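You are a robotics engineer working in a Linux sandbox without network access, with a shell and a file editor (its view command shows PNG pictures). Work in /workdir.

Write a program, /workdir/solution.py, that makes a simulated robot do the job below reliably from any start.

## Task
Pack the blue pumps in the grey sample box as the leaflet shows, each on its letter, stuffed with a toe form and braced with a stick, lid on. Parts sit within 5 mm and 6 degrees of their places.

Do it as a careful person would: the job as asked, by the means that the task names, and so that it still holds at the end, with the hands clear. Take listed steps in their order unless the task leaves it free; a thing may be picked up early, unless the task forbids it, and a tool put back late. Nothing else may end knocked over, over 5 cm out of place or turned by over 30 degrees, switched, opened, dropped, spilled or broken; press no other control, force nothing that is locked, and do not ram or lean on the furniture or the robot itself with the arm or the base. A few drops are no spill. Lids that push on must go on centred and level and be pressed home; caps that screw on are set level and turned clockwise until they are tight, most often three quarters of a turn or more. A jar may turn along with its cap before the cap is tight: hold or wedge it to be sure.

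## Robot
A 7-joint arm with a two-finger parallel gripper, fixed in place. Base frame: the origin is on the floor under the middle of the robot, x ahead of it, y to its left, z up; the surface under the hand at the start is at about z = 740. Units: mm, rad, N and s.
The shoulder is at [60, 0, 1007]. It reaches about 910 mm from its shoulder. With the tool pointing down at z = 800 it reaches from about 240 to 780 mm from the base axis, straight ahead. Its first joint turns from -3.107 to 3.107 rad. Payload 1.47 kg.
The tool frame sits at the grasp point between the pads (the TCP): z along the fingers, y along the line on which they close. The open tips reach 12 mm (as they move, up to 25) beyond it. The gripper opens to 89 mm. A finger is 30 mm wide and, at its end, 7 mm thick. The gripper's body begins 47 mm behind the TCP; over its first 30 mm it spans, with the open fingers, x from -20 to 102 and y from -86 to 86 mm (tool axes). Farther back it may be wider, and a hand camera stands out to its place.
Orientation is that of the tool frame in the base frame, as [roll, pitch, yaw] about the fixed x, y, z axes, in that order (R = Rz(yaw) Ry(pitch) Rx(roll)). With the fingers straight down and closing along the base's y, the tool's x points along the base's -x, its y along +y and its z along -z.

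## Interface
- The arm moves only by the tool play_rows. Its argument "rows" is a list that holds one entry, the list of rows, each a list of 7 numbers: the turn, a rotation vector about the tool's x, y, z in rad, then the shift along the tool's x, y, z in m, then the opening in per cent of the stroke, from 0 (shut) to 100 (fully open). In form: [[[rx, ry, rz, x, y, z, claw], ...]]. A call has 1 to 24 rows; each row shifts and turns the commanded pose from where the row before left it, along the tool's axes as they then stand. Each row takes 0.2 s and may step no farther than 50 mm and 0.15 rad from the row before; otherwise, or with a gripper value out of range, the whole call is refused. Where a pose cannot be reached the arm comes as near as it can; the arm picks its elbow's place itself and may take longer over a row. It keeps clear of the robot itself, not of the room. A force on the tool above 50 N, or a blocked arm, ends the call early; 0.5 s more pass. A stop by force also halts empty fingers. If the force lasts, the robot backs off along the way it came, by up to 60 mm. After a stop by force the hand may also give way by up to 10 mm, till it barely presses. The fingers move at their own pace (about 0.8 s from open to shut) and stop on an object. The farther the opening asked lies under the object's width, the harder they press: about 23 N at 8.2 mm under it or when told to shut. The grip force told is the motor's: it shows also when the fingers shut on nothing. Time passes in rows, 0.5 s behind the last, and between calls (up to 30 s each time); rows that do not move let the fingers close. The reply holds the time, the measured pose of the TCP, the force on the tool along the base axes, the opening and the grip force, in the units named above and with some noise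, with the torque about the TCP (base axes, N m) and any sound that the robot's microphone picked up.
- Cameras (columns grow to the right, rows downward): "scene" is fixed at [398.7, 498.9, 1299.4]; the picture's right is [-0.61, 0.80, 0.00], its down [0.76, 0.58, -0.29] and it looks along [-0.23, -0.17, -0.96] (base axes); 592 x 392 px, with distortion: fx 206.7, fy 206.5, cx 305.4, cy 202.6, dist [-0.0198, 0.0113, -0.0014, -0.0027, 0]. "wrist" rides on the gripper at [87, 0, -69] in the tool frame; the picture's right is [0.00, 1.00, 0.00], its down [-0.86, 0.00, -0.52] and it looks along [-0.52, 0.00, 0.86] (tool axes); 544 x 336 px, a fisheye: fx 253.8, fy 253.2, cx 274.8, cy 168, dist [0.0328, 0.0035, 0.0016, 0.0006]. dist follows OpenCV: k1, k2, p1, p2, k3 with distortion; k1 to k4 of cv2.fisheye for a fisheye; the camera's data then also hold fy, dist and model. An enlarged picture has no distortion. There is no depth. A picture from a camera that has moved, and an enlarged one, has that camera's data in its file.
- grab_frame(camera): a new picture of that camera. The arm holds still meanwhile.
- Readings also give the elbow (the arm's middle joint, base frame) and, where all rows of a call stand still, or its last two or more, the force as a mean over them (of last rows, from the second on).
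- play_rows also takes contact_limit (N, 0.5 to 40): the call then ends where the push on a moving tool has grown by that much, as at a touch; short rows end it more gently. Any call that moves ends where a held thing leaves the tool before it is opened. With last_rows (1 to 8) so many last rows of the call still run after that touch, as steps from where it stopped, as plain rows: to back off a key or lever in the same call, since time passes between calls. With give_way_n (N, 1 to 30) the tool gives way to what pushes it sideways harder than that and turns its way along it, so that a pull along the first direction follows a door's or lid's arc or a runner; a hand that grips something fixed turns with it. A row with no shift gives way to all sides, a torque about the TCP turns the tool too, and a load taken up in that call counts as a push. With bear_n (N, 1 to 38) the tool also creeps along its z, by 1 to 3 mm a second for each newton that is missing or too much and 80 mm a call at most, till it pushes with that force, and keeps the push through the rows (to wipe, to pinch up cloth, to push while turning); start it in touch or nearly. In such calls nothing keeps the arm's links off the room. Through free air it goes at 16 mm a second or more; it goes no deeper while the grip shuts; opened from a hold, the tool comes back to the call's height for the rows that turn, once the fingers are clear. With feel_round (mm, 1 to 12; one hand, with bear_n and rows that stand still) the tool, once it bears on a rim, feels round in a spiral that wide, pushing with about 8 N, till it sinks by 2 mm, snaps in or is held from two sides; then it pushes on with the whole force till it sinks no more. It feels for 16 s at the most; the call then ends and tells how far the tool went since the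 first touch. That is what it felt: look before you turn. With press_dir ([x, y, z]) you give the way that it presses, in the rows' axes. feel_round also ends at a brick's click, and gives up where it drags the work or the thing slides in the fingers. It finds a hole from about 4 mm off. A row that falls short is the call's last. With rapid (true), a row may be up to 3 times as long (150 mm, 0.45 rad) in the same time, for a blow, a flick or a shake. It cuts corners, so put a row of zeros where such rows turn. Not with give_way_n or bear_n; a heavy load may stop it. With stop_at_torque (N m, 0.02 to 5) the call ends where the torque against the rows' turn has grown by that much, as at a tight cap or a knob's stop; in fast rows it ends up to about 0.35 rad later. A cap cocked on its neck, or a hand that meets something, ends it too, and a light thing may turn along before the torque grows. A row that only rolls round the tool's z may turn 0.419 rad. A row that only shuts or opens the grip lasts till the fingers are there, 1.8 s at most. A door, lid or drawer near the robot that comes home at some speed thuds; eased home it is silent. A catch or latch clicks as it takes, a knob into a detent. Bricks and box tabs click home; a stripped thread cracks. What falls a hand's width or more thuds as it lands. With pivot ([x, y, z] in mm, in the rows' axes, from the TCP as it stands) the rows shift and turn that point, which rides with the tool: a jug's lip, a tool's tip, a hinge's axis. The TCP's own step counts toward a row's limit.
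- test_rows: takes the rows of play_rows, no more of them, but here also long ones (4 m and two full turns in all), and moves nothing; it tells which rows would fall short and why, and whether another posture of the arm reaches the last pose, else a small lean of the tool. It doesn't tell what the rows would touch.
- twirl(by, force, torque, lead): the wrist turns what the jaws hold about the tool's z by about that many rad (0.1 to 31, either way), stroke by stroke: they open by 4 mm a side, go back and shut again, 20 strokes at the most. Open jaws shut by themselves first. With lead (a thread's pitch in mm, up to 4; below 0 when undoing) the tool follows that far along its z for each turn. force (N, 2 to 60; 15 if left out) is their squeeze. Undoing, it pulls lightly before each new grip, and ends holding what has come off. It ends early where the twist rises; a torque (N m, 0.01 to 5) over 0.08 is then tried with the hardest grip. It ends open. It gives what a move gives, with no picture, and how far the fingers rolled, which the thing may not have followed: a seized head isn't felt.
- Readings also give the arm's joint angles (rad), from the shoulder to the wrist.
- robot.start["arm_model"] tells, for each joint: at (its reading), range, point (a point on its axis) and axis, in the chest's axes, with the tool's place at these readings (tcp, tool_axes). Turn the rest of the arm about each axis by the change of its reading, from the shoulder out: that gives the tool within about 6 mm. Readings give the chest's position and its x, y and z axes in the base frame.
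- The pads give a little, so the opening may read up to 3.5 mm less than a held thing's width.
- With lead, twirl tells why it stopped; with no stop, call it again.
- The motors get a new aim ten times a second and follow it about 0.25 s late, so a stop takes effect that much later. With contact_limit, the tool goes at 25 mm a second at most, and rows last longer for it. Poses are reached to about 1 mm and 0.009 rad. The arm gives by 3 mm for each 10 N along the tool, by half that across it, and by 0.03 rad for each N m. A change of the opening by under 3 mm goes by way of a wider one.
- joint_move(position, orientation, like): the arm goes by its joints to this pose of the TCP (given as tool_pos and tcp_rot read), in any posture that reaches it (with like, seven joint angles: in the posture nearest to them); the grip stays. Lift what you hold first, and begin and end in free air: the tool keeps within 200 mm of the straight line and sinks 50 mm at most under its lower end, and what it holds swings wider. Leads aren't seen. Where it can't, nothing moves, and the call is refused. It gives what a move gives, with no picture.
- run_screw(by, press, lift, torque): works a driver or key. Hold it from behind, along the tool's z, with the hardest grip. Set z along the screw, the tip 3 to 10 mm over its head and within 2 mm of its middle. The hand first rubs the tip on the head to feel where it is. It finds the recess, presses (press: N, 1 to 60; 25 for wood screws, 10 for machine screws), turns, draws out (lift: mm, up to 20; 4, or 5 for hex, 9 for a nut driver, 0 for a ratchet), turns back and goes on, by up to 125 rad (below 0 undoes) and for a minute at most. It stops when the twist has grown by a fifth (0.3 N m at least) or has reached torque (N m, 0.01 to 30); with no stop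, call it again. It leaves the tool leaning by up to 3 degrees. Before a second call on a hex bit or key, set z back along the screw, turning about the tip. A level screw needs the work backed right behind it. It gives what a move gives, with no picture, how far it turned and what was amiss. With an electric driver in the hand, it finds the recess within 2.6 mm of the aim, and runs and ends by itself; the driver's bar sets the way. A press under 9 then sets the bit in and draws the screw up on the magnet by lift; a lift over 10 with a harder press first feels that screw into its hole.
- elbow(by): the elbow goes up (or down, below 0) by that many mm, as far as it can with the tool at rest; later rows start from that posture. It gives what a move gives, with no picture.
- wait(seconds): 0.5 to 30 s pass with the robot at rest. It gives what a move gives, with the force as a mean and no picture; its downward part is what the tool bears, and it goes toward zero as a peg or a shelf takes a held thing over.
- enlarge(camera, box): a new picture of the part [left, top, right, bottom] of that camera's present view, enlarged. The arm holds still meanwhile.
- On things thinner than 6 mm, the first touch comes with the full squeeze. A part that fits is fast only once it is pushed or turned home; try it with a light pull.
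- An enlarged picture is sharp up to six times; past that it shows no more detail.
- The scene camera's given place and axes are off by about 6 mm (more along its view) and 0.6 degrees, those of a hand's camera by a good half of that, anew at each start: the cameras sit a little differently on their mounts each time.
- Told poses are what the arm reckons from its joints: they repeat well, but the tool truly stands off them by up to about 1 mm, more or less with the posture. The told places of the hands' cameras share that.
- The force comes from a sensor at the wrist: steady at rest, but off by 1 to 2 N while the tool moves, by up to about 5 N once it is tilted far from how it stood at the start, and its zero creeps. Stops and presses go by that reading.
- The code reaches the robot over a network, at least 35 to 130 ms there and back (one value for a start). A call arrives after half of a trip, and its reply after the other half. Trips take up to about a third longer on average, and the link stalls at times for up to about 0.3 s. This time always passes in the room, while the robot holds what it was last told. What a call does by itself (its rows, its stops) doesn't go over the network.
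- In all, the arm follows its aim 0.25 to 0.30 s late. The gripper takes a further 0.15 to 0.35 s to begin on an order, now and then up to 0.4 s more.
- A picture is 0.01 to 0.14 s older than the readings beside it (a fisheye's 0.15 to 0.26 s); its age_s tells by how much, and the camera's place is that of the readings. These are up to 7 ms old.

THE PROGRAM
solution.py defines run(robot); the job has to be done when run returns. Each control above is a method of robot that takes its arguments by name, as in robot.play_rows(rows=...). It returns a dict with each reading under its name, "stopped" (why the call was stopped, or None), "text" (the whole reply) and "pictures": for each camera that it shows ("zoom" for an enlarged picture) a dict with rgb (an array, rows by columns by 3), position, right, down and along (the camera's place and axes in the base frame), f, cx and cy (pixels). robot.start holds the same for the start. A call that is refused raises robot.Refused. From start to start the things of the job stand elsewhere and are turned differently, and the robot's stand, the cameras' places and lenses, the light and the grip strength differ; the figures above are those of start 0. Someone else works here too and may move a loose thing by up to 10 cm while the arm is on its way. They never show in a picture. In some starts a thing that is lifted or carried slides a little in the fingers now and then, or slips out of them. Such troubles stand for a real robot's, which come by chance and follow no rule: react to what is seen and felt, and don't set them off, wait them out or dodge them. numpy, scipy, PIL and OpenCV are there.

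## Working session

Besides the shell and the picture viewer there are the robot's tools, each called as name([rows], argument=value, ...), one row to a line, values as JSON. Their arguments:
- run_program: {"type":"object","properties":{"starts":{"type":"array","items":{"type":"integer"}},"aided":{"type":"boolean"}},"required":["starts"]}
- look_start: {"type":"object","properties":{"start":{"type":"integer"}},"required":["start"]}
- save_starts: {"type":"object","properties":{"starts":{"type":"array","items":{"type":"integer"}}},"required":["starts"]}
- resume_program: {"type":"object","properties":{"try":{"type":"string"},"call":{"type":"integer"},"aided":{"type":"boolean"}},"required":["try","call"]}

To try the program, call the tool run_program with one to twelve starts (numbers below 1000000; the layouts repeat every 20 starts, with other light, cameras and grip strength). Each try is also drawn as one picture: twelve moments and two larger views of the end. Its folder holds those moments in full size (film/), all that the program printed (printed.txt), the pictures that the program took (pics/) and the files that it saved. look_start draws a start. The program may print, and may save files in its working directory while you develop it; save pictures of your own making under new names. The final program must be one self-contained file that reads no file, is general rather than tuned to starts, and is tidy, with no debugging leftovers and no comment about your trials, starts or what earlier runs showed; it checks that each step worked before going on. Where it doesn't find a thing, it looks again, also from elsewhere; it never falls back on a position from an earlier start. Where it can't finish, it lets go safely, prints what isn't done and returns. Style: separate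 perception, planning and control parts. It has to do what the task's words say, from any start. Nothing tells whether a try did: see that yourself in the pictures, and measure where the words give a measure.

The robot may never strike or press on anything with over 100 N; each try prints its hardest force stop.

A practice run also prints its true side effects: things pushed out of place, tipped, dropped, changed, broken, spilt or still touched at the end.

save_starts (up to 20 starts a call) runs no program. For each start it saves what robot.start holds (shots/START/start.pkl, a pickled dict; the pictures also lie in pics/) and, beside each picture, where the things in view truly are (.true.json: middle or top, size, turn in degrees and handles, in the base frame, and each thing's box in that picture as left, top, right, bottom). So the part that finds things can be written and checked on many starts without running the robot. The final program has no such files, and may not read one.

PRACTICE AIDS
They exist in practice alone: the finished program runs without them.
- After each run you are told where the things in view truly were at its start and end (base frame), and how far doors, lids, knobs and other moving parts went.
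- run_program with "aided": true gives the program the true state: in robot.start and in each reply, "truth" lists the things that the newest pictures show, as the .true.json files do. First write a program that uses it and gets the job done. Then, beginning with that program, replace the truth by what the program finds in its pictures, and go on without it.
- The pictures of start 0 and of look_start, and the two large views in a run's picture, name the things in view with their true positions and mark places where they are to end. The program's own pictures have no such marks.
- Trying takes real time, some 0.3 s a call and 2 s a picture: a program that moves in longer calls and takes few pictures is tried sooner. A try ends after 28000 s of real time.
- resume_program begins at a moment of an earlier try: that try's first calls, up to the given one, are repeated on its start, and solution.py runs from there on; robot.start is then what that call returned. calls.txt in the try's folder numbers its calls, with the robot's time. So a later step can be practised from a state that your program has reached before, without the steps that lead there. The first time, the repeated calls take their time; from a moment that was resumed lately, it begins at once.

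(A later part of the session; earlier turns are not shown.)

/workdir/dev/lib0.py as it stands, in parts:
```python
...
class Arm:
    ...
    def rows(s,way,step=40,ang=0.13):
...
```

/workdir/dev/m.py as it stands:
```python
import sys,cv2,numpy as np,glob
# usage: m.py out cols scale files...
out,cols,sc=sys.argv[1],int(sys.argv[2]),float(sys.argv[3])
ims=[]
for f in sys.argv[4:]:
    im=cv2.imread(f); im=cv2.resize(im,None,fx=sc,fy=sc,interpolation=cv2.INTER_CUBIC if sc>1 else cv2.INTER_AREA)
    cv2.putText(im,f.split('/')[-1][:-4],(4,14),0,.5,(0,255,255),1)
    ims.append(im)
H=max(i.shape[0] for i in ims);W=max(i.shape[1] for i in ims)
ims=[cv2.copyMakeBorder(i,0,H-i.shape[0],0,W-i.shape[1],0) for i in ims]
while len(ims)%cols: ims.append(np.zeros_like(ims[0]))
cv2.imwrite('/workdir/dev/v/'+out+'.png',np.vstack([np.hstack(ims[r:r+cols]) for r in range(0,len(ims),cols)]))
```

run_program(starts=[20,21,22,23,24,25,26,27,28,29,31,36], aided=true)

```text
start 20: the program ran to its end; ended at 60 s after 31 calls; force stops 0; side effects: none; picture: runs/014_start20/film.png
truly, at the start (base frame, mm): sample box middle [365.0, 390.0, 787.0], turned -45.0 degrees; sample box lid middle [126.0, 577.0, 756.0], turned 44.0 degrees; box divider middle [252.0, 272.0, 775.0], turned -44.0 degrees; left blue pump middle [553.0, 119.0, 781.0], turned -136.0 degrees; pulp toe form middle [548.0, 238.0, 755.0], turned -130.0 degrees; shoe stick middle [721.0, 229.0, 759.0], turned -96.0 degrees; right blue pump middle [487.0, 27.0, 781.0], turned -131.0 degrees; pulp toe form middle [630.0, 157.0, 755.0], turned -135.0 degrees; shoe stick middle [726.0, 271.0, 759.0], turned -96.0 degrees; drying sachet middle [700.0, 94.0, 748.0], turned -37.0 degrees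; heel tip carton middle [300.0, 748.0, 752.0], turned -111.0 degrees; leaflet middle [510.0, 510.0, 963.0], turned -45.0 degrees
truly, at the end (base frame, mm): sample box middle [365.0, 390.0, 787.0], turned -45.0 degrees; sample box lid middle [126.0, 577.0, 756.0], turned 44.0 degrees; box divider middle [252.0, 272.0, 775.0], turned -44.0 degrees; left blue pump middle [553.0, 119.0, 781.0], turned -136.0 degrees; pulp toe form middle [548.0, 238.0, 755.0], turned -130.0 degrees; shoe stick middle [721.0, 229.0, 759.0], turned -96.0 degrees; right blue pump middle [487.0, 27.0, 781.0], turned -131.0 degrees; pulp toe form middle [630.0, 157.0, 755.0], turned -135.0 degrees; shoe stick middle [726.0, 271.0, 759.0], turned -96.0 degrees; drying sachet middle [700.0, 94.0, 748.0], turned -37.0 degrees; heel tip carton middle [300.0, 748.0, 752.0], turned -111.0 degrees; size label middle [-211.0, 709.0, 815.0], turned -45.0 degrees; label feeder middle [-185.0, 735.0, 777.0], turned -45.0 degrees; leaflet middle [510.0, 510.0, 963.0], turned -45.0 degrees
[16] travel: [365.2 390.4 955.5] h-44.9 t179.8 F[ 0.  -0.1  0. ] T[20.  0.  0.] w88.8 g0.0 q[ 19   6  34 112  -4  62 100] 
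[21] travel: [365.5 390.3 955. ] h134.9 t179.9 F[ 0.  -0.4  0. ] T[60.  0.  0.] w88.8 g0.0 q[  4   9  50 112  -8  63 -77] 
[23] travel: [251.  272.2 880.5] h136.0 t179.8 F[ 0.1 -0.2  0.1] T[30.  0.  0.] w29.5 g0.2 q[ 12 -26  43 151  22  51 -98] 
[29] travel: [490.5 152.3 879.8] h-40.1 t179.7 F[ 0.3  0.  -0.1] T[ 0. 40.  0.] w23.5 g0.0 q[-34   7  54 127  -7  49  65] 
[30] travel: [415.3  48.9 881.2] h-34.9 t179.7 F[0.1 0.1 0.1] T[-10.  20.   0.] w23.5 g0.1 q[-37 -20  44 147  19  49  28] 
[36] travel: [527.4 255.8 877.3] h140.1 t179.6 F[ 0.1 -0.3 -0.1] T[50. 10. 10.] w31.7 g0.0 q[-19  28  55 109 -28  58 -92] 
[38] travel: [610.2 175.4 880. ] h134.8 t180.0 F[ 0.2 -0.3 -0.3] T[50. 20. 10.] w31.7 g0.0 q[-23  36  50  97 -30  62 -98] 
[40] travel: [699.5  95.9 879.8] h143.1 t179.8 F[0. 0. 0.] T[  0. -10.   0.] w65.5 g0.1 q[ -20   48   45   73  -34   72 -117] 
[46] travel: [707.6 213.  880. ] h-6.0 t179.7 F[ 0.   0.  -0.3] T[0. 0. 0.] w20.4 g0.0 q[  8  51  19  58 -15  74  31] 
[55] travel: [287.4 710.3 876.8] h159.1 t162.8 F[ 0.2 -0.1 -0.3] T[40. 30. 10.] w46.3 g0.0 q[ 50  56  39  63 -39  55 -70] 
[60] travel: [125.8 577.  940. ] h44.1 t179.9 F[ 0.   0.3 -0.1] T[-40.  10.   0.] w24.5 g0.0 q[ 59  25  30  92 -14  67  48]

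start 21: the program ran to its end; ended at 62 s after 34 calls; force stops 1, the hardest at 50 N; side effects: none; picture: runs/014_start21/film.png
truly, at the start (base frame, mm): sample box middle [522.0, -7.0, 787.0], turned -90.0 degrees; sample box lid middle [501.0, 333.0, 756.0], turned 3.0 degrees; box divider middle [360.0, 45.0, 775.0], turned -93.0 degrees; left blue pump middle [468.0, -314.0, 781.0], turned -180.0 degrees; pulp toe form middle [559.0, -215.0, 755.0], turned -179.0 degrees; shoe stick middle [635.0, -359.0, 759.0], turned -166.0 degrees; right blue pump middle [364.0, -326.0, 781.0], turned 177.0 degrees; pulp toe form middle [556.0, -334.0, 755.0], turned -180.0 degrees; shoe stick middle [675.0, -349.0, 759.0], turned -166.0 degrees; drying sachet middle [547.0, -405.0, 748.0], turned -89.0 degrees; heel tip carton middle [736.0, 248.0, 752.0], turned -162.0 degrees
truly, at the end (base frame, mm): sample box middle [522.0, -7.0, 787.0], turned -90.0 degrees; sample box lid middle [501.0, 333.0, 756.0], turned 3.0 degrees; box divider middle [360.0, 45.0, 775.0], turned -93.0 degrees; left blue pump middle [468.0, -314.0, 781.0], turned -180.0 degrees; right blue pump middle [364.0, -326.0, 781.0], turned 177.0 degrees; shoe stick middle [675.0, -349.0, 759.0], turned -166.0 degrees; heel tip carton middle [736.0, 248.0, 752.0], turned -162.0 degrees; size label middle [352.0, 650.0, 815.0], turned -90.0 degrees; label feeder middle [389.0, 650.0, 777.0], turned -90.0 degrees; leaflet middle [713.0, 5.0, 963.0], turned -94.0 degrees
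[18] travel: [522.2  -5.9 956.2] h-89.9 t179.7 F[-0.1  0.5  0. ] T[-80. -20.  10.] w88.8 g0.1 q[  0  -1  -1 119   0  61  89] 
[23] travel: [522.2  -6.3 954.4] h89.9 t179.8 F[0.1 0.1 0.1] T[-10.  10.  10.] w88.8 g0.0 q[  1  -1  -2 120   0  61 -91] 
[30] travel: [360.4  44.8 877.8] h-92.9 t179.5 F[-0.1  0.3  0.1] T[-30. -10.   0.] w29.6 g0.0 q[-11 -27  21 157  12  49  92] 
[33] travel: [ 445.8 -245.6  879.5] h-84.2 t179.6 F[0.2 0.3 0. ] T[-60.  20.  10.] w23.6 g0.2 q[-31   4  -2 127   1  49  51] 
[35] travel: [ 336.3 -256.4  880.5] h-86.8 t179.9 F[0.1 0.1 0.1] T[-10.  10.  10.] w23.6 g0.1 q[-36 -11  -7 144  -2  47  45] 
[40] travel: [ 559.7 -187.6  879.2] h90.9 t179.7 F[0.2 0.1 0. ] T[-10.  20.   0.] w31.6 g0.0 q[ -26   18    6  109   -3   53 -110] 
[42] travel: [ 555.7 -306.   879.4] h90.3 t179.8 F[-0.1  0.2 -0.1] T[-30.   0.  10.] w31.6 g0.1 q[ -34   26    3   97   -1   57 -121] 
[47] travel: [ 546.8 -404.8  879.7] h-89.4 t179.9 F[ 0.   0.2 -0.1] T[-40.   0.   0.] w65.6 g0.1 q[-20  40 -28  80  19  65  39] 
[49] travel: [ 640.6 -382.4  878.1] h-75.9 t179.9 F[ 0.2  0.4 -0.2] T[-60.  30.  10.] w19.6 g0.0 q[-23  56 -22  50  19  77  36] 
[58] travel: [662.7 226.3 876.7] h108.2 t155.3 F[-5.1 -0.5  0.9] T[ 30. -60. -50.] w52.8 g0.0 q[ 16  25   5 109  -6  22 -83] stopped in row 19: the force on the tool passed it
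[62] travel: [502.1 332.  941.3] h3.0 t179.8 F[0.2 0.3 0. ] T[-50.  40.  10.] w24.0 g0.0 q[ 41  17  -5 100   2  63  33]

start 22: the program ran to its end; ended at 62 s after 33 calls; force stops 1, the hardest at 50 N; side effects: none; picture: runs/014_start22/film.png
truly, at the start (base frame, mm): sample box middle [520.0, 17.0, 787.0], turned -84.0 degrees; sample box lid middle [496.0, 322.0, 756.0], turned -7.0 degrees; box divider middle [355.0, 35.0, 775.0], turned -93.0 degrees; left blue pump middle [470.0, -320.0, 781.0], turned 178.0 degrees; pulp toe form middle [584.0, -228.0, 755.0], turned 168.0 degrees; shoe stick middle [674.0, -299.0, 759.0], turned 165.0 degrees; right blue pump middle [362.0, -311.0, 781.0], turned 179.0 degrees; pulp toe form middle [577.0, -315.0, 755.0], turned 167.0 degrees; shoe stick middle [714.0, -310.0, 759.0], turned 165.0 degrees; drying sachet middle [564.0, -408.0, 748.0], turned -76.0 degrees; heel tip carton middle [734.0, 247.0, 752.0], turned 149.0 degrees; leaflet middle [722.0, 0.0, 963.0], turned -90.0 degrees
truly, at the end (base frame, mm): sample box middle [502.0, -16.0, 787.0], turned -86.0 degrees; sample box lid middle [496.0, 322.0, 756.0], turned -7.0 degrees; box divider middle [355.0, 35.0, 775.0], turned -93.0 degrees; left blue pump middle [470.0, -320.0, 781.0], turned 178.0 degrees; pulp toe form middle [584.0, -228.0, 755.0], turned 168.0 degrees; shoe stick middle [674.0, -299.0, 759.0], turned 165.0 degrees; right blue pump middle [362.0, -311.0, 781.0], turned 179.0 degrees; pulp toe form middle [577.0, -315.0, 755.0], turned 167.0 degrees; shoe stick middle [714.0, -310.0, 759.0], turned 165.0 degrees; drying sachet middle [564.0, -408.0, 748.0], turned -76.0 degrees; heel tip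 carton middle [734.0, 247.0, 752.0], turned 149.0 degrees; leaflet middle [703.0, 11.0, 963.0], turned -97.0 degrees; size label middle [352.0, 650.0, 815.0], turned -90.0 degrees; label feeder middle [389.0, 650.0, 777.0], turned -90.0 degrees
[15] travel: [521.7  17.2 954.9] h-84.3 t179.8 F[ 0.1  0.2 -0.2] T[-20.  20.  10.] w88.9 g0.0 q[-17  -1  20 120   0  61  86] 
[21] travel: [519.2  17.1 954.8] h96.2 t179.9 F[-0.1  0.1 -0.2] T[-20. -10.  10.] w88.9 g0.1 q[-14  -1  16 120   0  61 -94] 
[27] travel: [355.2  34.4 879.3] h-93.0 t179.9 F[-0.1  0.3 -0.2] T[-40. -10.  10.] w29.7 g0.0 q[-34 -36  41 157  28  54  78] 
[30] travel: [ 450.4 -251.9  881.1] h-86.4 t179.8 F[-0.1  0.3 -0.2] T[-40. -10.   0.] w23.4 g0.1 q[-59   6  27 125  -4  49  56] 
[32] travel: [ 332.1 -242.4  880.6] h-84.7 t179.8 F[-0.3  0.2 -0.4] T[-30. -40.  10.] w23.4 g0.2 q[-66 -14  24 146   8  47  37] 
[38] travel: [ 590.3 -200.8  878.6] h78.0 t179.6 F[-0.1  0.4 -0.3] T[-50. -20.  10.] w31.5 g0.0 q[-52  28  37 100 -20  58 -86] 
[39] travel: [ 583.  -288.2  879.3] h77.0 t179.6 F[ 0.1  0.3 -0.2] T[-30.  10.   0.] w31.5 g0.1 q[-55  33  33  92 -20  61 -94] 
[41] travel: [ 563.6 -407.3  879.7] h103.8 t179.9 F[-0.1  0.2 -0.3] T[-30.   0.  10.] w65.5 g0.1 q[ -62   45   35   74  -26   69 -129] 
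[49] travel: [ 668.7 -322.   879.6] h-104.7 t179.9 F[ 0.1  0.3 -0.1] T[-50.  20.   0.] w20.3 g0.0 q[-27  51  -2  55   2  73  76] 
[57] travel: [641.2 220.  882. ] h-120.0 t163.6 F[-5.1  1.5  1.4] T[ -80. -140.  -40.] w49.7 g0.0 q[  7  24  16 106 -11  35 150] stopped in row 13: the force on the tool passed it
[62] travel: [495.6 320.8 940.1] h-7.0 t179.8 F[-0.1  0.2 -0.2] T[-30.  10.   0.] w24.1 g0.1 q[  0  19  41 103 -13  63  53]

start 23: the program ran to its end; ended at 58 s after 33 calls; force stops 0; side effects: none; picture: runs/014_start23/film.png
truly, at the start (base frame, mm): sample box middle [524.0, 9.0, 787.0], turned -86.0 degrees; sample box lid middle [510.0, 288.0, 756.0], turned 1.0 degrees; box divider middle [355.0, 30.0, 775.0], turned -88.0 degrees; left blue pump middle [470.0, -307.0, 781.0], turned 179.0 degrees; shoe stick middle [662.0, -293.0, 759.0], turned 169.0 degrees; right blue pump middle [368.0, -325.0, 781.0], turned -179.0 degrees; pulp toe form middle [558.0, -347.0, 755.0], turned 169.0 degrees; shoe stick middle [703.0, -301.0, 759.0], turned 169.0 degrees; drying sachet middle [557.0, -421.0, 748.0], turned -83.0 degrees; heel tip carton middle [741.0, 250.0, 752.0], turned -163.0 degrees; leaflet middle [722.0, 0.0, 963.0], turned -90.0 degrees
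truly, at the end (base frame, mm): sample box middle [468.0, 29.0, 787.0], turned -98.0 degrees; sample box lid middle [509.0, 293.0, 756.0], turned -1.0 degrees; box divider middle [354.0, 30.0, 775.0], turned -89.0 degrees; left blue pump middle [470.0, -307.0, 781.0], turned 179.0 degrees; pulp toe form middle [571.0, -218.0, 755.0], turned 167.0 degrees; right blue pump middle [368.0, -325.0, 781.0], turned -179.0 degrees; pulp toe form middle [558.0, -347.0, 755.0], turned 169.0 degrees; drying sachet middle [557.0, -421.0, 748.0], turned -83.0 degrees; heel tip carton middle [741.0, 250.0, 752.0], turned -163.0 degrees; leaflet middle [669.0, 10.0, 963.0], turned -105.0 degrees
[14] travel: [524.4   9.7 955.1] h-85.9 t179.8 F[0.7 0.1 0.3] T[-20. 110.   0.] w88.8 g0.0 q[-21   0  22 119   0  61  87] 
[20] travel: [524.    9.5 955. ] h94.0 t179.9 F[ 0.2 -0.2  0.5] T[40. 30.  0.] w88.8 g0.1 q[-18   0  19 119   0  61 -93] 
[26] travel: [354.6  30.4 880.9] h-88.0 t179.9 F[0.1 0.1 0.3] T[ 0. 30.  0.] w29.5 g0.1 q[-35 -36  41 157  28  55  71] 
[29] travel: [ 450.1 -239.   881.1] h-84.9 t179.9 F[-0.2  0.1  0.7] T[  0. -30.   0.] w24.5 g0.1 q[-60   5  29 127  -3  49  56] 
[31] travel: [ 336.2 -256.7  880.6] h-83.2 t179.9 F[0.2 0.2 0.8] T[-20.  40.   0.] w24.5 g0.0 q[-68 -12  25 144   7  47  35] 
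[36] travel: [ 563.5 -319.5  878.2] h79.1 t179.7 F[-0.1  0.   0.4] T[-10. -10.   0.] w32.4 g0.1 q[-62  35  38  91 -23  62 -97] 
[38] travel: [ 578.1 -190.2  879.5] h77.1 t179.9 F[-0.4  0.3  0.6] T[-50. -50. -10.] w32.4 g0.0 q[-56  26  41 104 -20  57 -84] 
[40] travel: [ 555.2 -421.9  879.8] h96.9 t179.7 F[0.1 0.2 0.6] T[-40.  20.   0.] w66.5 g0.0 q[ -64   46   36   72  -27   70 -124] 
[47] travel: [ 657.9 -316.3  878.8] h-101.3 t179.7 F[0.5 0.  0.2] T[ 0. 70.  0.] w19.7 g0.0 q[-28  47   1  62  -1  71  74] 
[57] travel: [673.3 260.9 873.5] h108.3 t157.5 F[-45.   12.2   7.8] T[ 100. 1230. -740.] w55.2 g18.2 q[ -1  33  27  99 -25  30 -69] 
[58] travel: [671.9 246.4 890.5] h88.6 t158.5 F[-0.2  0.9  0.6] T[-100.  -10.  -10.] w24.5 g0.5 q[  1  30  23 100 -20  32 -52] stopped in row 5: the held thing left the tool; th

start 24: the program ran to its end; ended at 57 s after 32 calls; force stops 0; side effects: none; picture: runs/014_start24/film.png
truly, at the start (base frame, mm): sample box middle [336.0, 393.0, 787.0], turned -52.0 degrees; sample box lid middle [112.0, 579.0, 756.0], turned 45.0 degrees; box divider middle [239.0, 251.0, 775.0], turned -45.0 degrees; left blue pump middle [558.0, 108.0, 781.0], turned -135.0 degrees; pulp toe form middle [569.0, 226.0, 755.0], turned -140.0 degrees; shoe stick middle [661.0, 238.0, 759.0], turned -129.0 degrees; right blue pump middle [474.0, 46.0, 781.0], turned -142.0 degrees; pulp toe form middle [655.0, 142.0, 755.0], turned -139.0 degrees; shoe stick middle [687.0, 271.0, 759.0], turned -129.0 degrees; drying sachet middle [715.0, 108.0, 748.0], turned -54.0 degrees; heel tip carton middle [291.0, 752.0, 752.0], turned -145.0 degrees; leaflet middle [510.0, 511.0, 963.0], turned -45.0 degrees
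truly, at the end (base frame, mm): sample box middle [336.0, 393.0, 787.0], turned -52.0 degrees; sample box lid middle [112.0, 579.0, 756.0], turned 45.0 degrees; box divider middle [239.0, 251.0, 775.0], turned -45.0 degrees; left blue pump middle [558.0, 108.0, 781.0], turned -135.0 degrees; pulp toe form middle [569.0, 226.0, 755.0], turned -140.0 degrees; shoe stick middle [661.0, 238.0, 759.0], turned -129.0 degrees; right blue pump middle [474.0, 46.0, 781.0], turned -142.0 degrees; pulp toe form middle [655.0, 142.0, 755.0], turned -139.0 degrees; shoe stick middle [687.0, 271.0, 759.0], turned -129.0 degrees; drying sachet middle [715.0, 108.0, 748.0], turned -54.0 degrees; heel tip carton middle [291.0, 752.0, 752.0], turned -145.0 degrees; size label middle [-211.0, 709.0, 815.0], turned -45.0 degrees; label feeder middle [-185.0, 735.0, 777.0], turned -45.0 degrees; leaflet middle [510.0, 511.0, 963.0], turned -45.0 degrees
[15] travel: [335.2 393.4 955.8] h-51.9 t179.8 F[-0.3  0.  -0.5] T[ 10. -30.   0.] w88.8 g0.1 q[ 81   3 -27 116   2  61 106] 
[21] travel: [335.4 393.2 955.9] h127.9 t179.8 F[-0.2  0.1  0. ] T[-10. -40.   0.] w88.8 g0.0 q[ 71   3 -16 116   1  61 -73] 
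[26] travel: [238.3 250.6 881.3] h-45.0 t179.9 F[-0.2  0.3  0.2] T[-40. -30.   0.] w30.0 g0.1 q[ 55 -25  -1 156   0  49 100] 
[29] travel: [495.3 140.6 881.1] h-39.0 t179.8 F[-0.4  0.2 -0.4] T[-40. -70.   0.] w24.0 g0.0 q[ 37   4 -19 127   2  49  56] 
[30] travel: [407.2  80.4 879.7] h-46.1 t179.8 F[-0.3 -0.3  0.4] T[ 40. -30. -10.] w24.0 g0.1 q[ 36 -16 -23 147  -8  47  66] 
[35] travel: [550.6 248.6 880.9] h130.1 t179.8 F[0.2 0.2 0. ] T[-20.  30.   0.] w31.9 g0.0 q[  39   21  -13  106    5   54 -107] 
[37] travel: [637.4 163.1 879.3] h131.1 t179.9 F[-0.5  0.1 -0.1] T[-10. -70.   0.] w31.9 g0.1 q[  28   30  -16   91    9   59 -121] 
[38] travel: [714.5 107.9 879.7] h126.1 t180.0 F[ 0.1 -0.1  0.2] T[ 0. 20.  0.] w66.0 g0.2 q[  19   45  -15   68   12   69 -122] 
[45] travel: [680.1 222.7 879.5] h-39.0 t179.8 F[-0.4  0.1  0. ] T[-10. -60.   0.] w19.6 g0.0 q[ 45  50 -42  68  32  73  43] 
[54] travel: [280.3 714.2 879.3] h126.4 t162.9 F[ 0.3  0.1 -0.4] T[10. 50. 10.] w45.6 g0.1 q[ 83  51 -17  63  16  51 -60] 
[57] travel: [111.1 579.4 940.1] h44.7 t179.6 F[-0.3  0.5  0.4] T[-80. -40.   0.] w23.6 g0.1 q[112  26 -34  92  16  67  30]

start 25: the program ran to its end; ended at 63 s after 32 calls; force stops 0; side effects: none; picture: runs/014_start25/film.png
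truly, at the start (base frame, mm): sample box middle [336.0, 394.0, 787.0], turned -50.0 degrees; sample box lid middle [124.0, 598.0, 756.0], turned 42.0 degrees; box divider middle [262.0, 244.0, 775.0], turned -46.0 degrees; left blue pump middle [553.0, 109.0, 781.0], turned -135.0 degrees; pulp toe form middle [540.0, 254.0, 755.0], turned -145.0 degrees; shoe stick middle [669.0, 262.0, 759.0], turned -147.0 degrees; right blue pump middle [490.0, 46.0, 781.0], turned -135.0 degrees; pulp toe form middle [611.0, 194.0, 755.0], turned -114.0 degrees; shoe stick middle [705.0, 285.0, 759.0], turned -147.0 degrees; drying sachet middle [720.0, 126.0, 748.0], turned -39.0 degrees; heel tip carton middle [291.0, 744.0, 752.0], turned -118.0 degrees; leaflet middle [510.0, 510.0, 963.0], turned -45.0 degrees; stick rest middle [687.0, 273.0, 750.0], turned -57.0 degrees
truly, at the end (base frame, mm): sample box middle [336.0, 394.0, 787.0], turned -50.0 degrees; sample box lid middle [124.0, 598.0, 756.0], turned 42.0 degrees; box divider middle [262.0, 244.0, 775.0], turned -46.0 degrees; left blue pump middle [553.0, 109.0, 781.0], turned -135.0 degrees; pulp toe form middle [540.0, 254.0, 755.0], turned -145.0 degrees; shoe stick middle [669.0, 262.0, 759.0], turned -147.0 degrees; right blue pump middle [490.0, 46.0, 781.0], turned -135.0 degrees; pulp toe form middle [611.0, 194.0, 755.0], turned -114.0 degrees; shoe stick middle [705.0, 285.0, 759.0], turned -147.0 degrees; drying sachet middle [720.0, 126.0, 748.0], turned -39.0 degrees; heel tip carton middle [291.0, 744.0, 752.0], turned -118.0 degrees; label feeder middle [-185.0, 735.0, 777.0], turned -45.0 degrees; size label middle [-211.0, 709.0, 815.0], turned -45.0 degrees; leaflet middle [510.0,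 510.0, 963.0], turned -45.0 degrees
[17] travel: [336.5 394.4 955. ] h-49.9 t179.9 F[ 0.  -0.2 -0.2] T[50. 10.  0.] w88.7 g0.1 q[  8   5  48 115  -4  62 108] 
[23] travel: [336.9 395.  954.3] h129.9 t179.9 F[-0.2 -0.1 -0.3] T[ 20. -20. -10.] w88.7 g0.0 q[-10   8  68 115  -9  62 -68] 
[25] travel: [261.1 244.3 881. ] h133.6 t179.9 F[-0.1  0.2 -0.6] T[-20. -10. -10.] w29.9 g0.1 q[   4  -33   47  153   29   54 -106] 
[30] travel: [490.9 142.5 880.1] h-38.9 t179.8 F[ 0.  -0.2 -0.4] T[30. 10.  0.] w24.0 g0.0 q[-82 -33  93 125  39  59  28] 
[32] travel: [419.5  72.4 881.1] h-38.9 t180.0 F[ 0.1 -0.2  0.1] T[ 30.  20. -10.] w24.0 g0.1 q[-61 -36  69 143  40  58  19] 
[37] travel: [524.2 276.7 878.8] h124.8 t179.9 F[ 0.1 -0.4 -0.5] T[70. 10.  0.] w32.0 g0.0 q[-109  -26  134  107   22   56 -109] 
[39] travel: [585.9 205.2 879.2] h156.1 t179.9 F[ 0.   0.  -0.6] T[0. 0. 0.] w32.0 g0.1 q[-125  -29  140  101   21   58 -149] 
[41] travel: [719.6 125.8 880.5] h141.2 t179.7 F[-0.1 -0.2 -0.1] T[ 30. -10. -10.] w66.0 g0.1 q[-147  -52  141   63   31   74 -145] 
[48] travel: [682.9 241.9 877.1] h-57.3 t179.8 F[ 0.  -0.6 -0.5] T[100.  10.   0.] w19.6 g0.1 q[-127  -63  116   63   54   83   56] 
[58] travel: [278.2 705.2 879.1] h152.4 t162.7 F[-0.3 -0.4 -0.2] T[ 60. -40.   0.] w45.6 g0.0 q[-84 -54 141  67  38  54 -97] 
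[63] travel: [124.2 597.4 941. ] h42.2 t179.8 F[ 0.3 -0.1 -0.2] T[20. 50.  0.] w23.6 g0.1 q[-53 -43 116  83  39  77  19]

start 26: the program ran to its end; ended at 62 s after 33 calls; force stops 0; side effects: none; picture: runs/014_start26/film.png
truly, at the start (base frame, mm): sample box middle [520.0, 37.0, 787.0], turned -82.0 degrees; sample box lid middle [501.0, 325.0, 756.0], turned -2.0 degrees; box divider middle [360.0, 0.0, 775.0], turned -90.0 degrees; left blue pump middle [473.0, -296.0, 781.0], turned 179.0 degrees; pulp toe form middle [576.0, -248.0, 755.0], turned 173.0 degrees; shoe stick middle [676.0, -305.0, 759.0], turned 163.0 degrees; right blue pump middle [367.0, -306.0, 781.0], turned -176.0 degrees; pulp toe form middle [576.0, -365.0, 755.0], turned 175.0 degrees; shoe stick middle [717.0, -317.0, 759.0], turned 163.0 degrees; drying sachet middle [566.0, -434.0, 748.0], turned -94.0 degrees; heel tip carton middle [716.0, 249.0, 752.0], turned -165.0 degrees; leaflet middle [722.0, 0.0, 963.0], turned -90.0 degrees
truly, at the end (base frame, mm): sample box middle [520.0, 37.0, 787.0], turned -82.0 degrees; sample box lid middle [501.0, 325.0, 756.0], turned -2.0 degrees; box divider middle [360.0, 0.0, 775.0], turned -90.0 degrees; left blue pump middle [473.0, -296.0, 781.0], turned 179.0 degrees; pulp toe form middle [576.0, -248.0, 755.0], turned 173.0 degrees; shoe stick middle [676.0, -305.0, 759.0], turned 163.0 degrees; right blue pump middle [367.0, -306.0, 781.0], turned -176.0 degrees; pulp toe form middle [576.0, -365.0, 755.0], turned 175.0 degrees; shoe stick middle [717.0, -317.0, 759.0], turned 163.0 degrees; drying sachet middle [566.0, -434.0, 748.0], turned -94.0 degrees; heel tip carton middle [716.0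, 249.0, 752.0], turned -165.0 degrees; size label middle [352.0, 650.0, 815.0], turned -90.0 degrees; label feeder middle [389.0, 650.0, 777.0], turned -90.0 degrees; leaflet middle [722.0, 0.0, 963.0], turned -90.0 degrees
[14] travel: [520.8  37.6 954.7] h-82.0 t179.5 F[ 0.2 -0.3  0.1] T[50. 40.  0.] w88.9 g0.0 q[-19  -1  23 120   1  60  86] 
[20] travel: [520.7  37.5 955.2] h98.0 t179.6 F[ 0.3 -0.3  0. ] T[ 60.  40. -10.] w88.9 g0.0 q[-15  -1  20 119   0  61 -93] 
[26] travel: [360.4   0.6 878.9] h-89.8 t179.7 F[ 0.3 -0.3 -0.1] T[50. 60.  0.] w30.4 g0.0 q[-38 -34  39 157  26  53  69] 
[29] travel: [ 452.9 -228.5  880.8] h-85.2 t179.6 F[ 0.2 -0.3 -0.2] T[ 60.  30. -10.] w24.0 g0.1 q[-59   4  29 127  -3  49  57] 
[31] travel: [ 331.5 -240.2  880.6] h-79.9 t179.5 F[ 0.  -0.5 -0.1] T[ 90.  10. -10.] w24.0 g0.0 q[-66 -15  24 147   8  47  32] 
[36] travel: [ 580.3 -220.4  878.9] h83.4 t179.7 F[-0.4 -0.1  0.1] T[  0. -50. -10.] w32.0 g0.0 q[-53  28  36 101 -18  58 -94] 
[38] travel: [ 577.4 -336.9  880. ] h84.8 t179.7 F[ 0.  -0.1  0. ] T[ 20.   0. -10.] w32.0 g0.1 q[ -58   37   33   85  -21   63 -105] 
[40] travel: [ 565.7 -433.8  880.1] h85.9 t179.7 F[ 0.  -0.3 -0.2] T[50.  0.  0.] w65.9 g0.1 q[ -58   48   29   65  -23   72 -116] 
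[48] travel: [ 669.1 -328.1  879.8] h-107.2 t179.9 F[ 0.  -0.4  0. ] T[ 50.   0. -10.] w19.5 g0.0 q[-27  53  -3  52   2  75  78] 
[57] travel: [675.9 234.8 878.3] h105.7 t154.1 F[ 0.2 -0.3  0. ] T[50. 30. 40.] w45.4 g0.0 q[  0  29  22 105 -23  23 -68] 
[62] travel: [500.4 324.6 939.8] h-2.1 t179.7 F[ 0.  -0.3 -0.4] T[ 40.   0. -10.] w23.7 g0.1 q[ 24  17  14 101  -5  63  42]

start 27: the program ran to its end; ended at 61 s after 31 calls; force stops 0; side effects: none; picture: runs/014_start27/film.png
truly, at the start (base frame, mm): sample box middle [360.0, 387.0, 787.0], turned -43.0 degrees; sample box lid middle [144.0, 576.0, 756.0], turned 43.0 degrees; box divider middle [247.0, 271.0, 775.0], turned -35.0 degrees; left blue pump middle [553.0, 109.0, 781.0], turned -135.0 degrees; pulp toe form middle [562.0, 276.0, 755.0], turned -138.0 degrees; shoe stick middle [716.0, 206.0, 759.0], turned -109.0 degrees; right blue pump middle [488.0, 25.0, 781.0], turned -134.0 degrees; pulp toe form middle [603.0, 172.0, 755.0], turned -129.0 degrees; shoe stick middle [730.0, 246.0, 759.0], turned -109.0 degrees; drying sachet middle [694.0, 93.0, 748.0], turned -41.0 degrees; heel tip carton middle [327.0, 733.0, 752.0], turned -112.0 degrees; stick rest middle [723.0, 225.0, 750.0], turned -19.0 degrees; leaflet middle [510.0, 510.0, 963.0], turned -45.0 degrees
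truly, at the end (base frame, mm): sample box middle [359.0, 387.0, 787.0], turned -44.0 degrees; sample box lid middle [144.0, 576.0, 756.0], turned 43.0 degrees; box divider middle [247.0, 271.0, 775.0], turned -35.0 degrees; left blue pump middle [553.0, 109.0, 781.0], turned -135.0 degrees; pulp toe form middle [562.0, 276.0, 755.0], turned -138.0 degrees; shoe stick middle [716.0, 206.0, 759.0], turned -109.0 degrees; right blue pump middle [488.0, 25.0, 781.0], turned -134.0 degrees; pulp toe form middle [603.0, 172.0, 755.0], turned -129.0 degrees; shoe stick middle [730.0, 246.0, 759.0], turned -109.0 degrees; drying sachet middle [694.0, 93.0, 748.0], turned -41.0 degrees; heel tip carton middle [327.0, 733.0, 752.0], turned -112.0 degrees; leaflet middle [502.0, 512.0, 968.0], turned -51.0 degrees; label feeder middle [-185.0, 735.0, 777.0], turned -45.0 degrees; size label middle [-211.0, 709.0, 815.0], turned -45.0 degrees
[17] travel: [360.3 387.7 955.6] h-43.2 t179.8 F[0.  0.  0.1] T[10.  0.  0.] w88.8 g0.1 q[  1   7  54 114  -7  62 100] 
[23] travel: [360.5 388.2 956. ] h136.8 t179.7 F[ 0.  -0.3  0.3] T[30.  0.  0.] w88.8 g0.1 q[-22  27  84 112 -29  69 -63] 
[25] travel: [247.7 270.7 879. ] h145.0 t179.5 F[0. 0. 0.] T[  0.   0. -10.] w30.0 g0.1 q[-62  40 119 150 -41  60 -57] 
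[30] travel: [489.7 142.5 879.2] h-39.0 t179.4 F[ 0.2 -0.2  0.2] T[20. 30.  0.] w24.0 g0.1 q[-88 -14 104 128  18  51  44] 
[32] travel: [417.9  49.9 881.1] h-37.9 t179.8 F[-0.1 -0.2  0.1] T[ 30. -10.   0.] w24.0 g0.0 q[-49 -24  56 146  26  51  26] 
[38] travel: [543.3 296.5 877.6] h131.8 t179.8 F[-0.1 -0.2  0.2] T[ 20. -10.   0.] w32.1 g0.1 q[-19  43  64  98 -41  67 -74] 
[40] travel: [581.4 190.3 879.8] h141.0 t179.8 F[ 0.1 -0.1  0.1] T[ 0. 10.  0.] w32.1 g0.1 q[-34  42  68 102 -43  66 -94] 
[41] travel: [694.3  92.6 878.7] h139.3 t179.7 F[0.1 0.  0. ] T[-10.  20.  10.] w65.9 g0.0 q[ -28   54   59   74  -46   76 -108] 
[47] travel: [700.9 187.8 879.4] h-18.9 t179.9 F[ 0.  -0.2  0.1] T[30. 10. 10.] w19.7 g0.1 q[ -3  49  32  65 -25  72  47] 
[56] travel: [313.8 696.5 882.7] h157.5 t153.7 F[-2.8 -4.1  5.7] T[ 110. -440. -280.] w45.6 g0.1 q[ 37  54  50  77 -56  44 -58] 
[60] travel: [146.5 574.7 938.7] h43.3 t179.2 F[ 0.1 -0.3  0.2] T[40. 30.  0.] w23.5 g0.2 q[ 47  29  43  91 -20  69  51]

start 28: the program ran to its end; ended at 63 s after 34 calls; force stops 0; side effects: none; picture: runs/014_start28/film.png
truly, at the start (base frame, mm): sample box middle [343.0, 404.0, 787.0], turned -40.0 degrees; sample box lid middle [108.0, 581.0, 756.0], turned 44.0 degrees; box divider middle [254.0, 263.0, 775.0], turned -43.0 degrees; left blue pump middle [558.0, 107.0, 781.0], turned -134.0 degrees; pulp toe form middle [545.0, 266.0, 755.0], turned -146.0 degrees; shoe stick middle [675.0, 263.0, 759.0], turned -149.0 degrees; right blue pump middle [490.0, 46.0, 781.0], turned -135.0 degrees; pulp toe form middle [639.0, 159.0, 755.0], turned -136.0 degrees; shoe stick middle [711.0, 285.0, 759.0], turned -149.0 degrees; drying sachet middle [697.0, 124.0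, 748.0], turned -39.0 degrees; heel tip carton middle [331.0, 729.0, 752.0], turned -160.0 degrees
truly, at the end (base frame, mm): sample box middle [334.0, 399.0, 787.0], turned -42.0 degrees; sample box lid middle [108.0, 581.0, 756.0], turned 44.0 degrees; box divider middle [254.0, 263.0, 775.0], turned -43.0 degrees; shoe stick middle [711.0, 285.0, 759.0], turned -149.0 degrees; drying sachet middle [697.0, 124.0, 748.0], turned -39.0 degrees; heel tip carton middle [331.0, 729.0, 752.0], turned -160.0 degrees; leaflet middle [365.0, 462.0, 977.0], turned -100.0 degrees; size label middle [-211.0, 709.0, 815.0], turned -45.0 degrees; label feeder middle [-185.0, 735.0, 777.0], turned -45.0 degrees
[18] travel: [342.9 405.3 955.1] h-40.3 t179.6 F[-0.1 -0.3 -0.5] T[ 50. -20.  10.] w88.9 g0.0 q[ -2  10  60 113  -9  62 102] 
[24] travel: [343.  404.1 955.9] h140.1 t179.7 F[ 0.1 -0.2 -0.2] T[40. 10. 10.] w88.9 g0.1 q[-19  35  88 110 -37  73 -58] 
[29] travel: [254.9 262.8 880.7] h-43.0 t179.8 F[ 0.   0.4 -0.1] T[-60.  10.   0.] w30.1 g0.1 q[-85  27 139 152 -23  51 114] 
[32] travel: [494.4 139.7 878.7] h-38.2 t179.9 F[ 0.  -0.2 -0.2] T[30.  0.  0.] w24.0 g0.0 q[-92 -13 107 127  17  50  43] 
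[34] travel: [420.1  71.  881.1] h-38.8 t179.8 F[0.2 0.2 0.2] T[-20.  40.   0.] w24.0 g0.0 q[-50 -25  59 144  27  52  29] 
[39] travel: [529.3 289.9 878.6] h124.0 t179.5 F[ 0.1  0.2 -0.2] T[-30.  10.   0.] w32.0 g0.0 q[-22  41  66 102 -41  66 -66] 
[41] travel: [620.  178.6 879.2] h134.1 t179.6 F[ 0.   0.3 -0.1] T[-30.   0.   0.] w32.0 g0.1 q[-30  47  65  93 -44  69 -90] 
[42] travel: [696.7 123.9 880.6] h140.9 t179.9 F[ 0.1  0.2 -0.4] T[-40.  20.  10.] w65.9 g0.2 q[ -23   55   59   72  -46   77 -108] 
[49] travel: [687.3 243.1 877.8] h-59.0 t179.7 F[0.2 0.1 0. ] T[-10.  30.   0.] w19.5 g0.2 q[  6  50  27  62 -21  73  90] 
[58] travel: [317.5 691.1 877.4] h110.6 t171.3 F[ 0.   0.9 -0.6] T[-110.  -10.    0.] w45.4 g0.0 q[ 53  63  43  46 -41  73 -27] 
[63] travel: [107.1 582.5 940. ] h43.7 t179.8 F[-0.1  0.1 -0.3] T[-10. -10.   0.] w23.7 g0.1 q[ 50  30  45  90 -22  69  56]

start 29: the program ran to its end; ended at 54 s after 30 calls; force stops 0; side effects: none; picture: runs/014_start29/film.png
truly, at the start (base frame, mm): sample box middle [531.0, 119.0, 787.0], turned -89.0 degrees; sample box lid middle [496.0, 435.0, 756.0], turned 3.0 degrees; box divider middle [372.0, 77.0, 775.0], turned -91.0 degrees; left blue pump middle [475.0, -209.0, 781.0], turned -179.0 degrees; pulp toe form middle [566.0, -125.0, 755.0], turned 169.0 degrees; shoe stick middle [685.0, -194.0, 759.0], turned -169.0 degrees; right blue pump middle [369.0, -205.0, 781.0], turned -177.0 degrees; pulp toe form middle [560.0, -234.0, 755.0], turned 179.0 degrees; shoe stick middle [726.0, -186.0, 759.0], turned -169.0 degrees; drying sachet middle [579.0, -306.0, 748.0], turned -91.0 degrees; heel tip carton middle [735.0, 399.0, 752.0], turned 150.0 degrees; leaflet middle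 [722.0, 100.0, 963.0], turned -90.0 degrees
truly, at the end (base frame, mm): sample box middle [531.0, 119.0, 787.0], turned -89.0 degrees; sample box lid middle [496.0, 435.0, 756.0], turned 3.0 degrees; box divider middle [372.0, 77.0, 775.0], turned -91.0 degrees; left blue pump middle [475.0, -209.0, 781.0], turned -179.0 degrees; pulp toe form middle [566.0, -125.0, 755.0], turned 169.0 degrees; shoe stick middle [685.0, -194.0, 759.0], turned -169.0 degrees; right blue pump middle [369.0, -205.0, 781.0], turned -177.0 degrees; pulp toe form middle [560.0, -234.0, 755.0], turned 179.0 degrees; shoe stick middle [726.0, -186.0, 759.0], turned -169.0 degrees; drying sachet middle [579.0, -306.0, 748.0], turned -91.0 degrees; heel tip carton middle [735.0, 399.0, 752.0], turned 150.0 degrees; size label middle [352.0, 750.0, 815.0], turned -90.0 degrees; label feeder middle [389.0, 750.0, 777.0], turned -90.0 degrees; leaflet middle [722.0, 100.0, 963.0], turned -90.0 degrees
[17] travel: [531.6 118.9 953.3] h-89.1 t179.6 F[0.1 0.1 0. ] T[-10.  30. -10.] w88.8 g0.1 q[-25   5  40 115  -4  61 106] 
[22] travel: [532.3 118.6 955.4] h90.8 t179.7 F[-0.1  0.3  0. ] T[-50. -20. -10.] w88.8 g0.0 q[-36   7  52 114  -6  62 -72] 
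[25] travel: [372.1  76.1 880. ] h89.2 t179.8 F[0.1 0.2 0. ] T[-30.  20.   0.] w29.6 g0.1 q[-29 -30  43 153  25  52 -96] 
[30] travel: [ 452.7 -141.2  880.7] h-83.1 t179.6 F[-0.3  0.4 -0.1] T[-60. -20.   0.] w23.6 g0.1 q[-104  -21   82  134   26   52   43] 
[32] travel: [ 334.1 -138.3  880.2] h-81.3 t179.7 F[0.1 0.4 0. ] T[-60.  20. -10.] w23.6 g0.0 q[-79 -40  52 155  36  58  26] 
[37] travel: [571.  -96.7 879. ] h79.2 t179.8 F[-0.3  0.2  0.1] T[-30. -30.   0.] w31.6 g0.1 q[-65  29  62 111 -30  58 -69] 
[39] travel: [ 560.8 -205.8  879.9] h89.1 t179.9 F[-0.2  0.1 -0.2] T[-20. -30.   0.] w31.6 g0.0 q[-73  32  59 106 -32  60 -90] 
[40] travel: [ 579.  -306.1  879.6] h89.1 t179.9 F[ 0.1  0.2 -0.2] T[-30.  40.   0.] w65.6 g0.2 q[-70  43  53  89 -36  67 -98] 
[47] travel: [ 689.4 -217.9  880.2] h-78.8 t179.9 F[0.  0.4 0.1] T[-50.   0.  10.] w19.6 g0.0 q[-32  46  21  67 -15  70  67] 
carton there is no clear way
[53] travel: [497.8 437.1 936.3] h2.9 t179.7 F[-0.1  0.4  0.1] T[-60. -10. -10.] w23.6 g0.2 q[ 13  39  47  79 -29  74  58]

start 31: the program ran to its end; ended at 53 s after 30 calls; force stops 0; side effects: none; picture: runs/014_start31/film.png
truly, at the start (base frame, mm): sample box middle [414.0, 93.0, 787.0], turned -97.0 degrees; sample box lid middle [402.0, 425.0, 756.0], turned -8.0 degrees; box divider middle [250.0, 100.0, 775.0], turned -88.0 degrees; left blue pump middle [368.0, -214.0, 781.0], turned -180.0 degrees; pulp toe form middle [530.0, -140.0, 755.0], turned 175.0 degrees; shoe stick middle [612.0, -207.0, 759.0], turned -174.0 degrees; right blue pump middle [263.0, -227.0, 781.0], turned 179.0 degrees; pulp toe form middle [452.0, -176.0, 755.0], turned -165.0 degrees; shoe stick middle [654.0, -202.0, 759.0], turned -174.0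 degrees; drying sachet middle [531.0, -266.0, 748.0], turned -125.0 degrees; heel tip carton middle [651.0, 378.0, 752.0], turned -166.0 degrees; leaflet middle [622.0, 100.0, 963.0], turned -90.0 degrees
truly, at the end (base frame, mm): sample box middle [414.0, 93.0, 787.0], turned -97.0 degrees; sample box lid middle [402.0, 425.0, 756.0], turned -8.0 degrees; box divider middle [250.0, 100.0, 775.0], turned -88.0 degrees; left blue pump middle [368.0, -214.0, 781.0], turned -180.0 degrees; pulp toe form middle [530.0, -140.0, 755.0], turned 175.0 degrees; shoe stick middle [612.0, -207.0, 759.0], turned -174.0 degrees; right blue pump middle [263.0, -227.0, 781.0], turned 179.0 degrees; pulp toe form middle [452.0, -176.0, 755.0], turned -165.0 degrees; shoe stick middle [654.0, -202.0, 759.0], turned -174.0 degrees; drying sachet middle [531.0, -266.0, 748.0], turned -125.0 degrees; heel tip carton middle [651.0, 378.0, 752.0], turned -166.0 degrees; size label middle [252.0, 750.0, 815.0], turned -90.0 degrees; label feeder middle [289.0, 750.0, 777.0], turned -90.0 degrees; leaflet middle [622.0, 100.0, 963.0], turned -90.0 degrees
[15] travel: [414.8  93.6 955.1] h-96.9 t179.9 F[ 0.  -0.5  0. ] T[70. 10.  0.] w88.8 g0.1 q[-32 -26  42 138  19  64  95] 
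[20] travel: [414.9  93.7 954.7] h82.8 t179.8 F[-0.1 -0.3  0.7] T[ 30. -20.   0.] w88.8 g0.0 q[ -2 -20  16 138   6  61 -73] 
[27] travel: [250.2  99.5 879.7] h-88.0 t179.9 F[ 0.  -0.6  0.1] T[70. 10.  0.] w30.0 g0.0 q[ -5 -60  35 170  32  68  89] 
[31] travel: [ 347.  -146.   880.4] h-83.8 t179.7 F[-0.3 -0.4  0.1] T[ 40. -30. -10.] w24.5 g0.1 q[-39 -22  12 154   6  48  52] 
[32] travel: [ 233.5 -158.4  880.1] h-85.1 t179.8 F[ 0.1 -0.4  0.2] T[ 40.  20. -20.] w24.5 g0.1 q[-45 -45   3 169   2  56  41] 
[38] travel: [ 493.5 -101.8  879.9] h85.3 t179.7 F[ 0.5 -0.2  0.5] T[ 10.  70. -10.] w32.5 g0.0 q[ -7   2  -6 130   0  48 -98] 
[39] travel: [ 444.3 -150.3  879.3] h104.8 t179.6 F[ 0.2 -0.1  0.1] T[-10.  30. -20.] w32.5 g0.1 q[ -11   -4  -10  137   -1   47 -126] 
[42] travel: [ 530.5 -265.6  879.4] h55.1 t179.7 F[-0.3 -0.2 -0.1] T[  0. -50. -10.] w66.5 g0.0 q[-15  19 -16 108   6  54 -89] 
[46] travel: [ 578.5 -214.4  880. ] h-84.2 t179.9 F[-0.2 -0.3 -0.1] T[ 40. -20. -10.] w20.0 g0.0 q[  6  26 -33 102  17  57  51] 
carton there is no clear way
[53] travel: [402.2 424.6 939. ] h-8.2 t179.8 F[ 0.3 -0.3  0.3] T[ 20.  40. -10.] w24.0 g0.0 q[ 51  16   0 102   0  63  59]

start 36: the program ran to its end; ended at 59 s after 31 calls; force stops 0; side effects: none; picture: runs/014_start36/film.png
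truly, at the start (base frame, mm): sample box middle [505.0, 15.0, 787.0], turned -90.0 degrees; sample box lid middle [486.0, 314.0, 756.0], turned -6.0 degrees; box divider middle [361.0, 6.0, 775.0], turned -89.0 degrees; left blue pump middle [468.0, -314.0, 781.0], turned -180.0 degrees; pulp toe form middle [575.0, -245.0, 755.0], turned -170.0 degrees; shoe stick middle [666.0, -283.0, 759.0], turned 161.0 degrees; right blue pump middle [379.0, -314.0, 781.0], turned -180.0 degrees; pulp toe form middle [562.0, -329.0, 755.0], turned -180.0 degrees; shoe stick middle [706.0, -297.0, 759.0], turned 161.0 degrees; drying sachet middle [550.0, -403.0, 748.0], turned -69.0 degrees; leaflet middle [722.0, 0.0, 963.0], turned -90.0 degrees
truly, at the end (base frame, mm): sample box middle [505.0, 15.0, 787.0], turned -90.0 degrees; sample box lid middle [486.0, 314.0, 756.0], turned -6.0 degrees; box divider middle [361.0, 6.0, 775.0], turned -89.0 degrees; left blue pump middle [468.0, -314.0, 781.0], turned -180.0 degrees; pulp toe form middle [575.0, -245.0, 755.0], turned -170.0 degrees; shoe stick middle [666.0, -283.0, 759.0], turned 161.0 degrees; right blue pump middle [379.0, -314.0, 781.0], turned -180.0 degrees; pulp toe form middle [562.0, -329.0, 755.0], turned -180.0 degrees; shoe stick middle [706.0, -297.0, 759.0], turned 161.0 degrees; drying sachet middle [550.0, -403.0, 748.0], turned -69.0 degrees; heel tip carton middle [744.0, 319.0, 752.0], turned 160.0 degrees; size label middle [352.0, 650.0, 815.0], turned -90.0 degrees; label feeder middle [389.0, 650.0, 777.0], turned -90.0 degrees; leaflet middle [722.0, 0.0, 963.0], turned -90.0 degrees
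[16] travel: [505.5  16.2 955.6] h-90.2 t179.7 F[ 0.2 -0.2  0.2] T[ 30.  40. -10.] w88.7 g0.1 q[-29  -4  31 123   2  61  91] 
[21] travel: [505.2  14.4 954.9] h89.9 t179.9 F[ 0.  -0.3  0.3] T[ 40.  10. -10.] w88.7 g0.0 q[-19  -4  21 123   2  61 -89] 
[27] travel: [361.4   6.6 879.1] h-89.3 t179.7 F[-0.1 -0.2  0.3] T[ 40. -10.   0.] w29.6 g0.0 q[-36 -33  38 157  25  53  71] 
[30] travel: [ 447.9 -246.1  881.3] h-83.8 t179.8 F[ 0.1 -0.2  0. ] T[ 30.  20. -10.] w23.5 g0.1 q[-57   5  25 127  -3  49  54] 
[31] travel: [ 347.8 -245.7  880.8] h-83.8 t179.8 F[ 0.  -0.2 -0.1] T[ 30.  10. -10.] w23.5 g0.0 q[-63 -11  23 143   6  47  39] 
[37] travel: [ 570.1 -218.5  880.1] h99.9 t179.9 F[ 0.2 -0.1  0.1] T[10. 30.  0.] w31.6 g0.0 q[ -54   25   36  104  -17   56 -112] 
[38] travel: [ 562.2 -300.9  879.3] h89.8 t180.0 F[ 0.  -0.2  0.1] T[20.  0.  0.] w31.6 g0.1 q[ -58   31   32   95  -19   60 -109] 
[44] travel: [ 550.  -403.7  879.5] h-69.0 t179.7 F[ 0.1 -0.3  0.1] T[40. 10.  0.] w65.6 g0.1 q[-41  37   1  80  -1  63  30] 
[46] travel: [ 658.1 -305.   878.2] h-109.1 t179.9 F[ 0.2 -0.3 -0.2] T[ 40.  30. -10.] w19.7 g0.0 q[-24  46  -5  64   3  70  80] 
[55] travel: [705.1 301.5 878.2] h71.5 t162.7 F[-0.3  0.   0. ] T[  0. -50.   0.] w45.6 g0.1 q[ 10  43  22  79 -21  45 -34] 
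[59] travel: [486.4 313.9 942.1] h-6.0 t179.9 F[ 0.4 -0.3  0.4] T[ 50.  60. -10.] w23.5 g0.0 q[ 21  13  16 106  -4  62  45]
```

```bash
cd /workdir
ls runs/014_start21 runs/014_start21/film runs/014_start28/film; python3 dev/m.py a 3 0.85 $(ls runs/014_start21/film/* | sed -n '10,12p') $(ls runs/014_start28/film/* | sed -n '10,12p') $(ls runs/014_start23/film/* | sed -n '10,12p')
```

```text
runs/014_start21:
calls.txt
data.pkl
film
film.png
pics
printed.txt
solution.py

runs/014_start21/film:
00_0s.png
01_6s.png
02_11s.png
03_18s.png
04_23s.png
05_30s.png
06_30s.png
07_40s.png
08_47s.png
09_53s.png
10_62s.png
11_62s.png

runs/014_start28/film:
00_0s.png
01_6s.png
02_11s.png
03_18s.png
04_24s.png
05_29s.png
06_29s.png
07_39s.png
08_46s.png
09_54s.png
10_59s.png
11_63s.png
```

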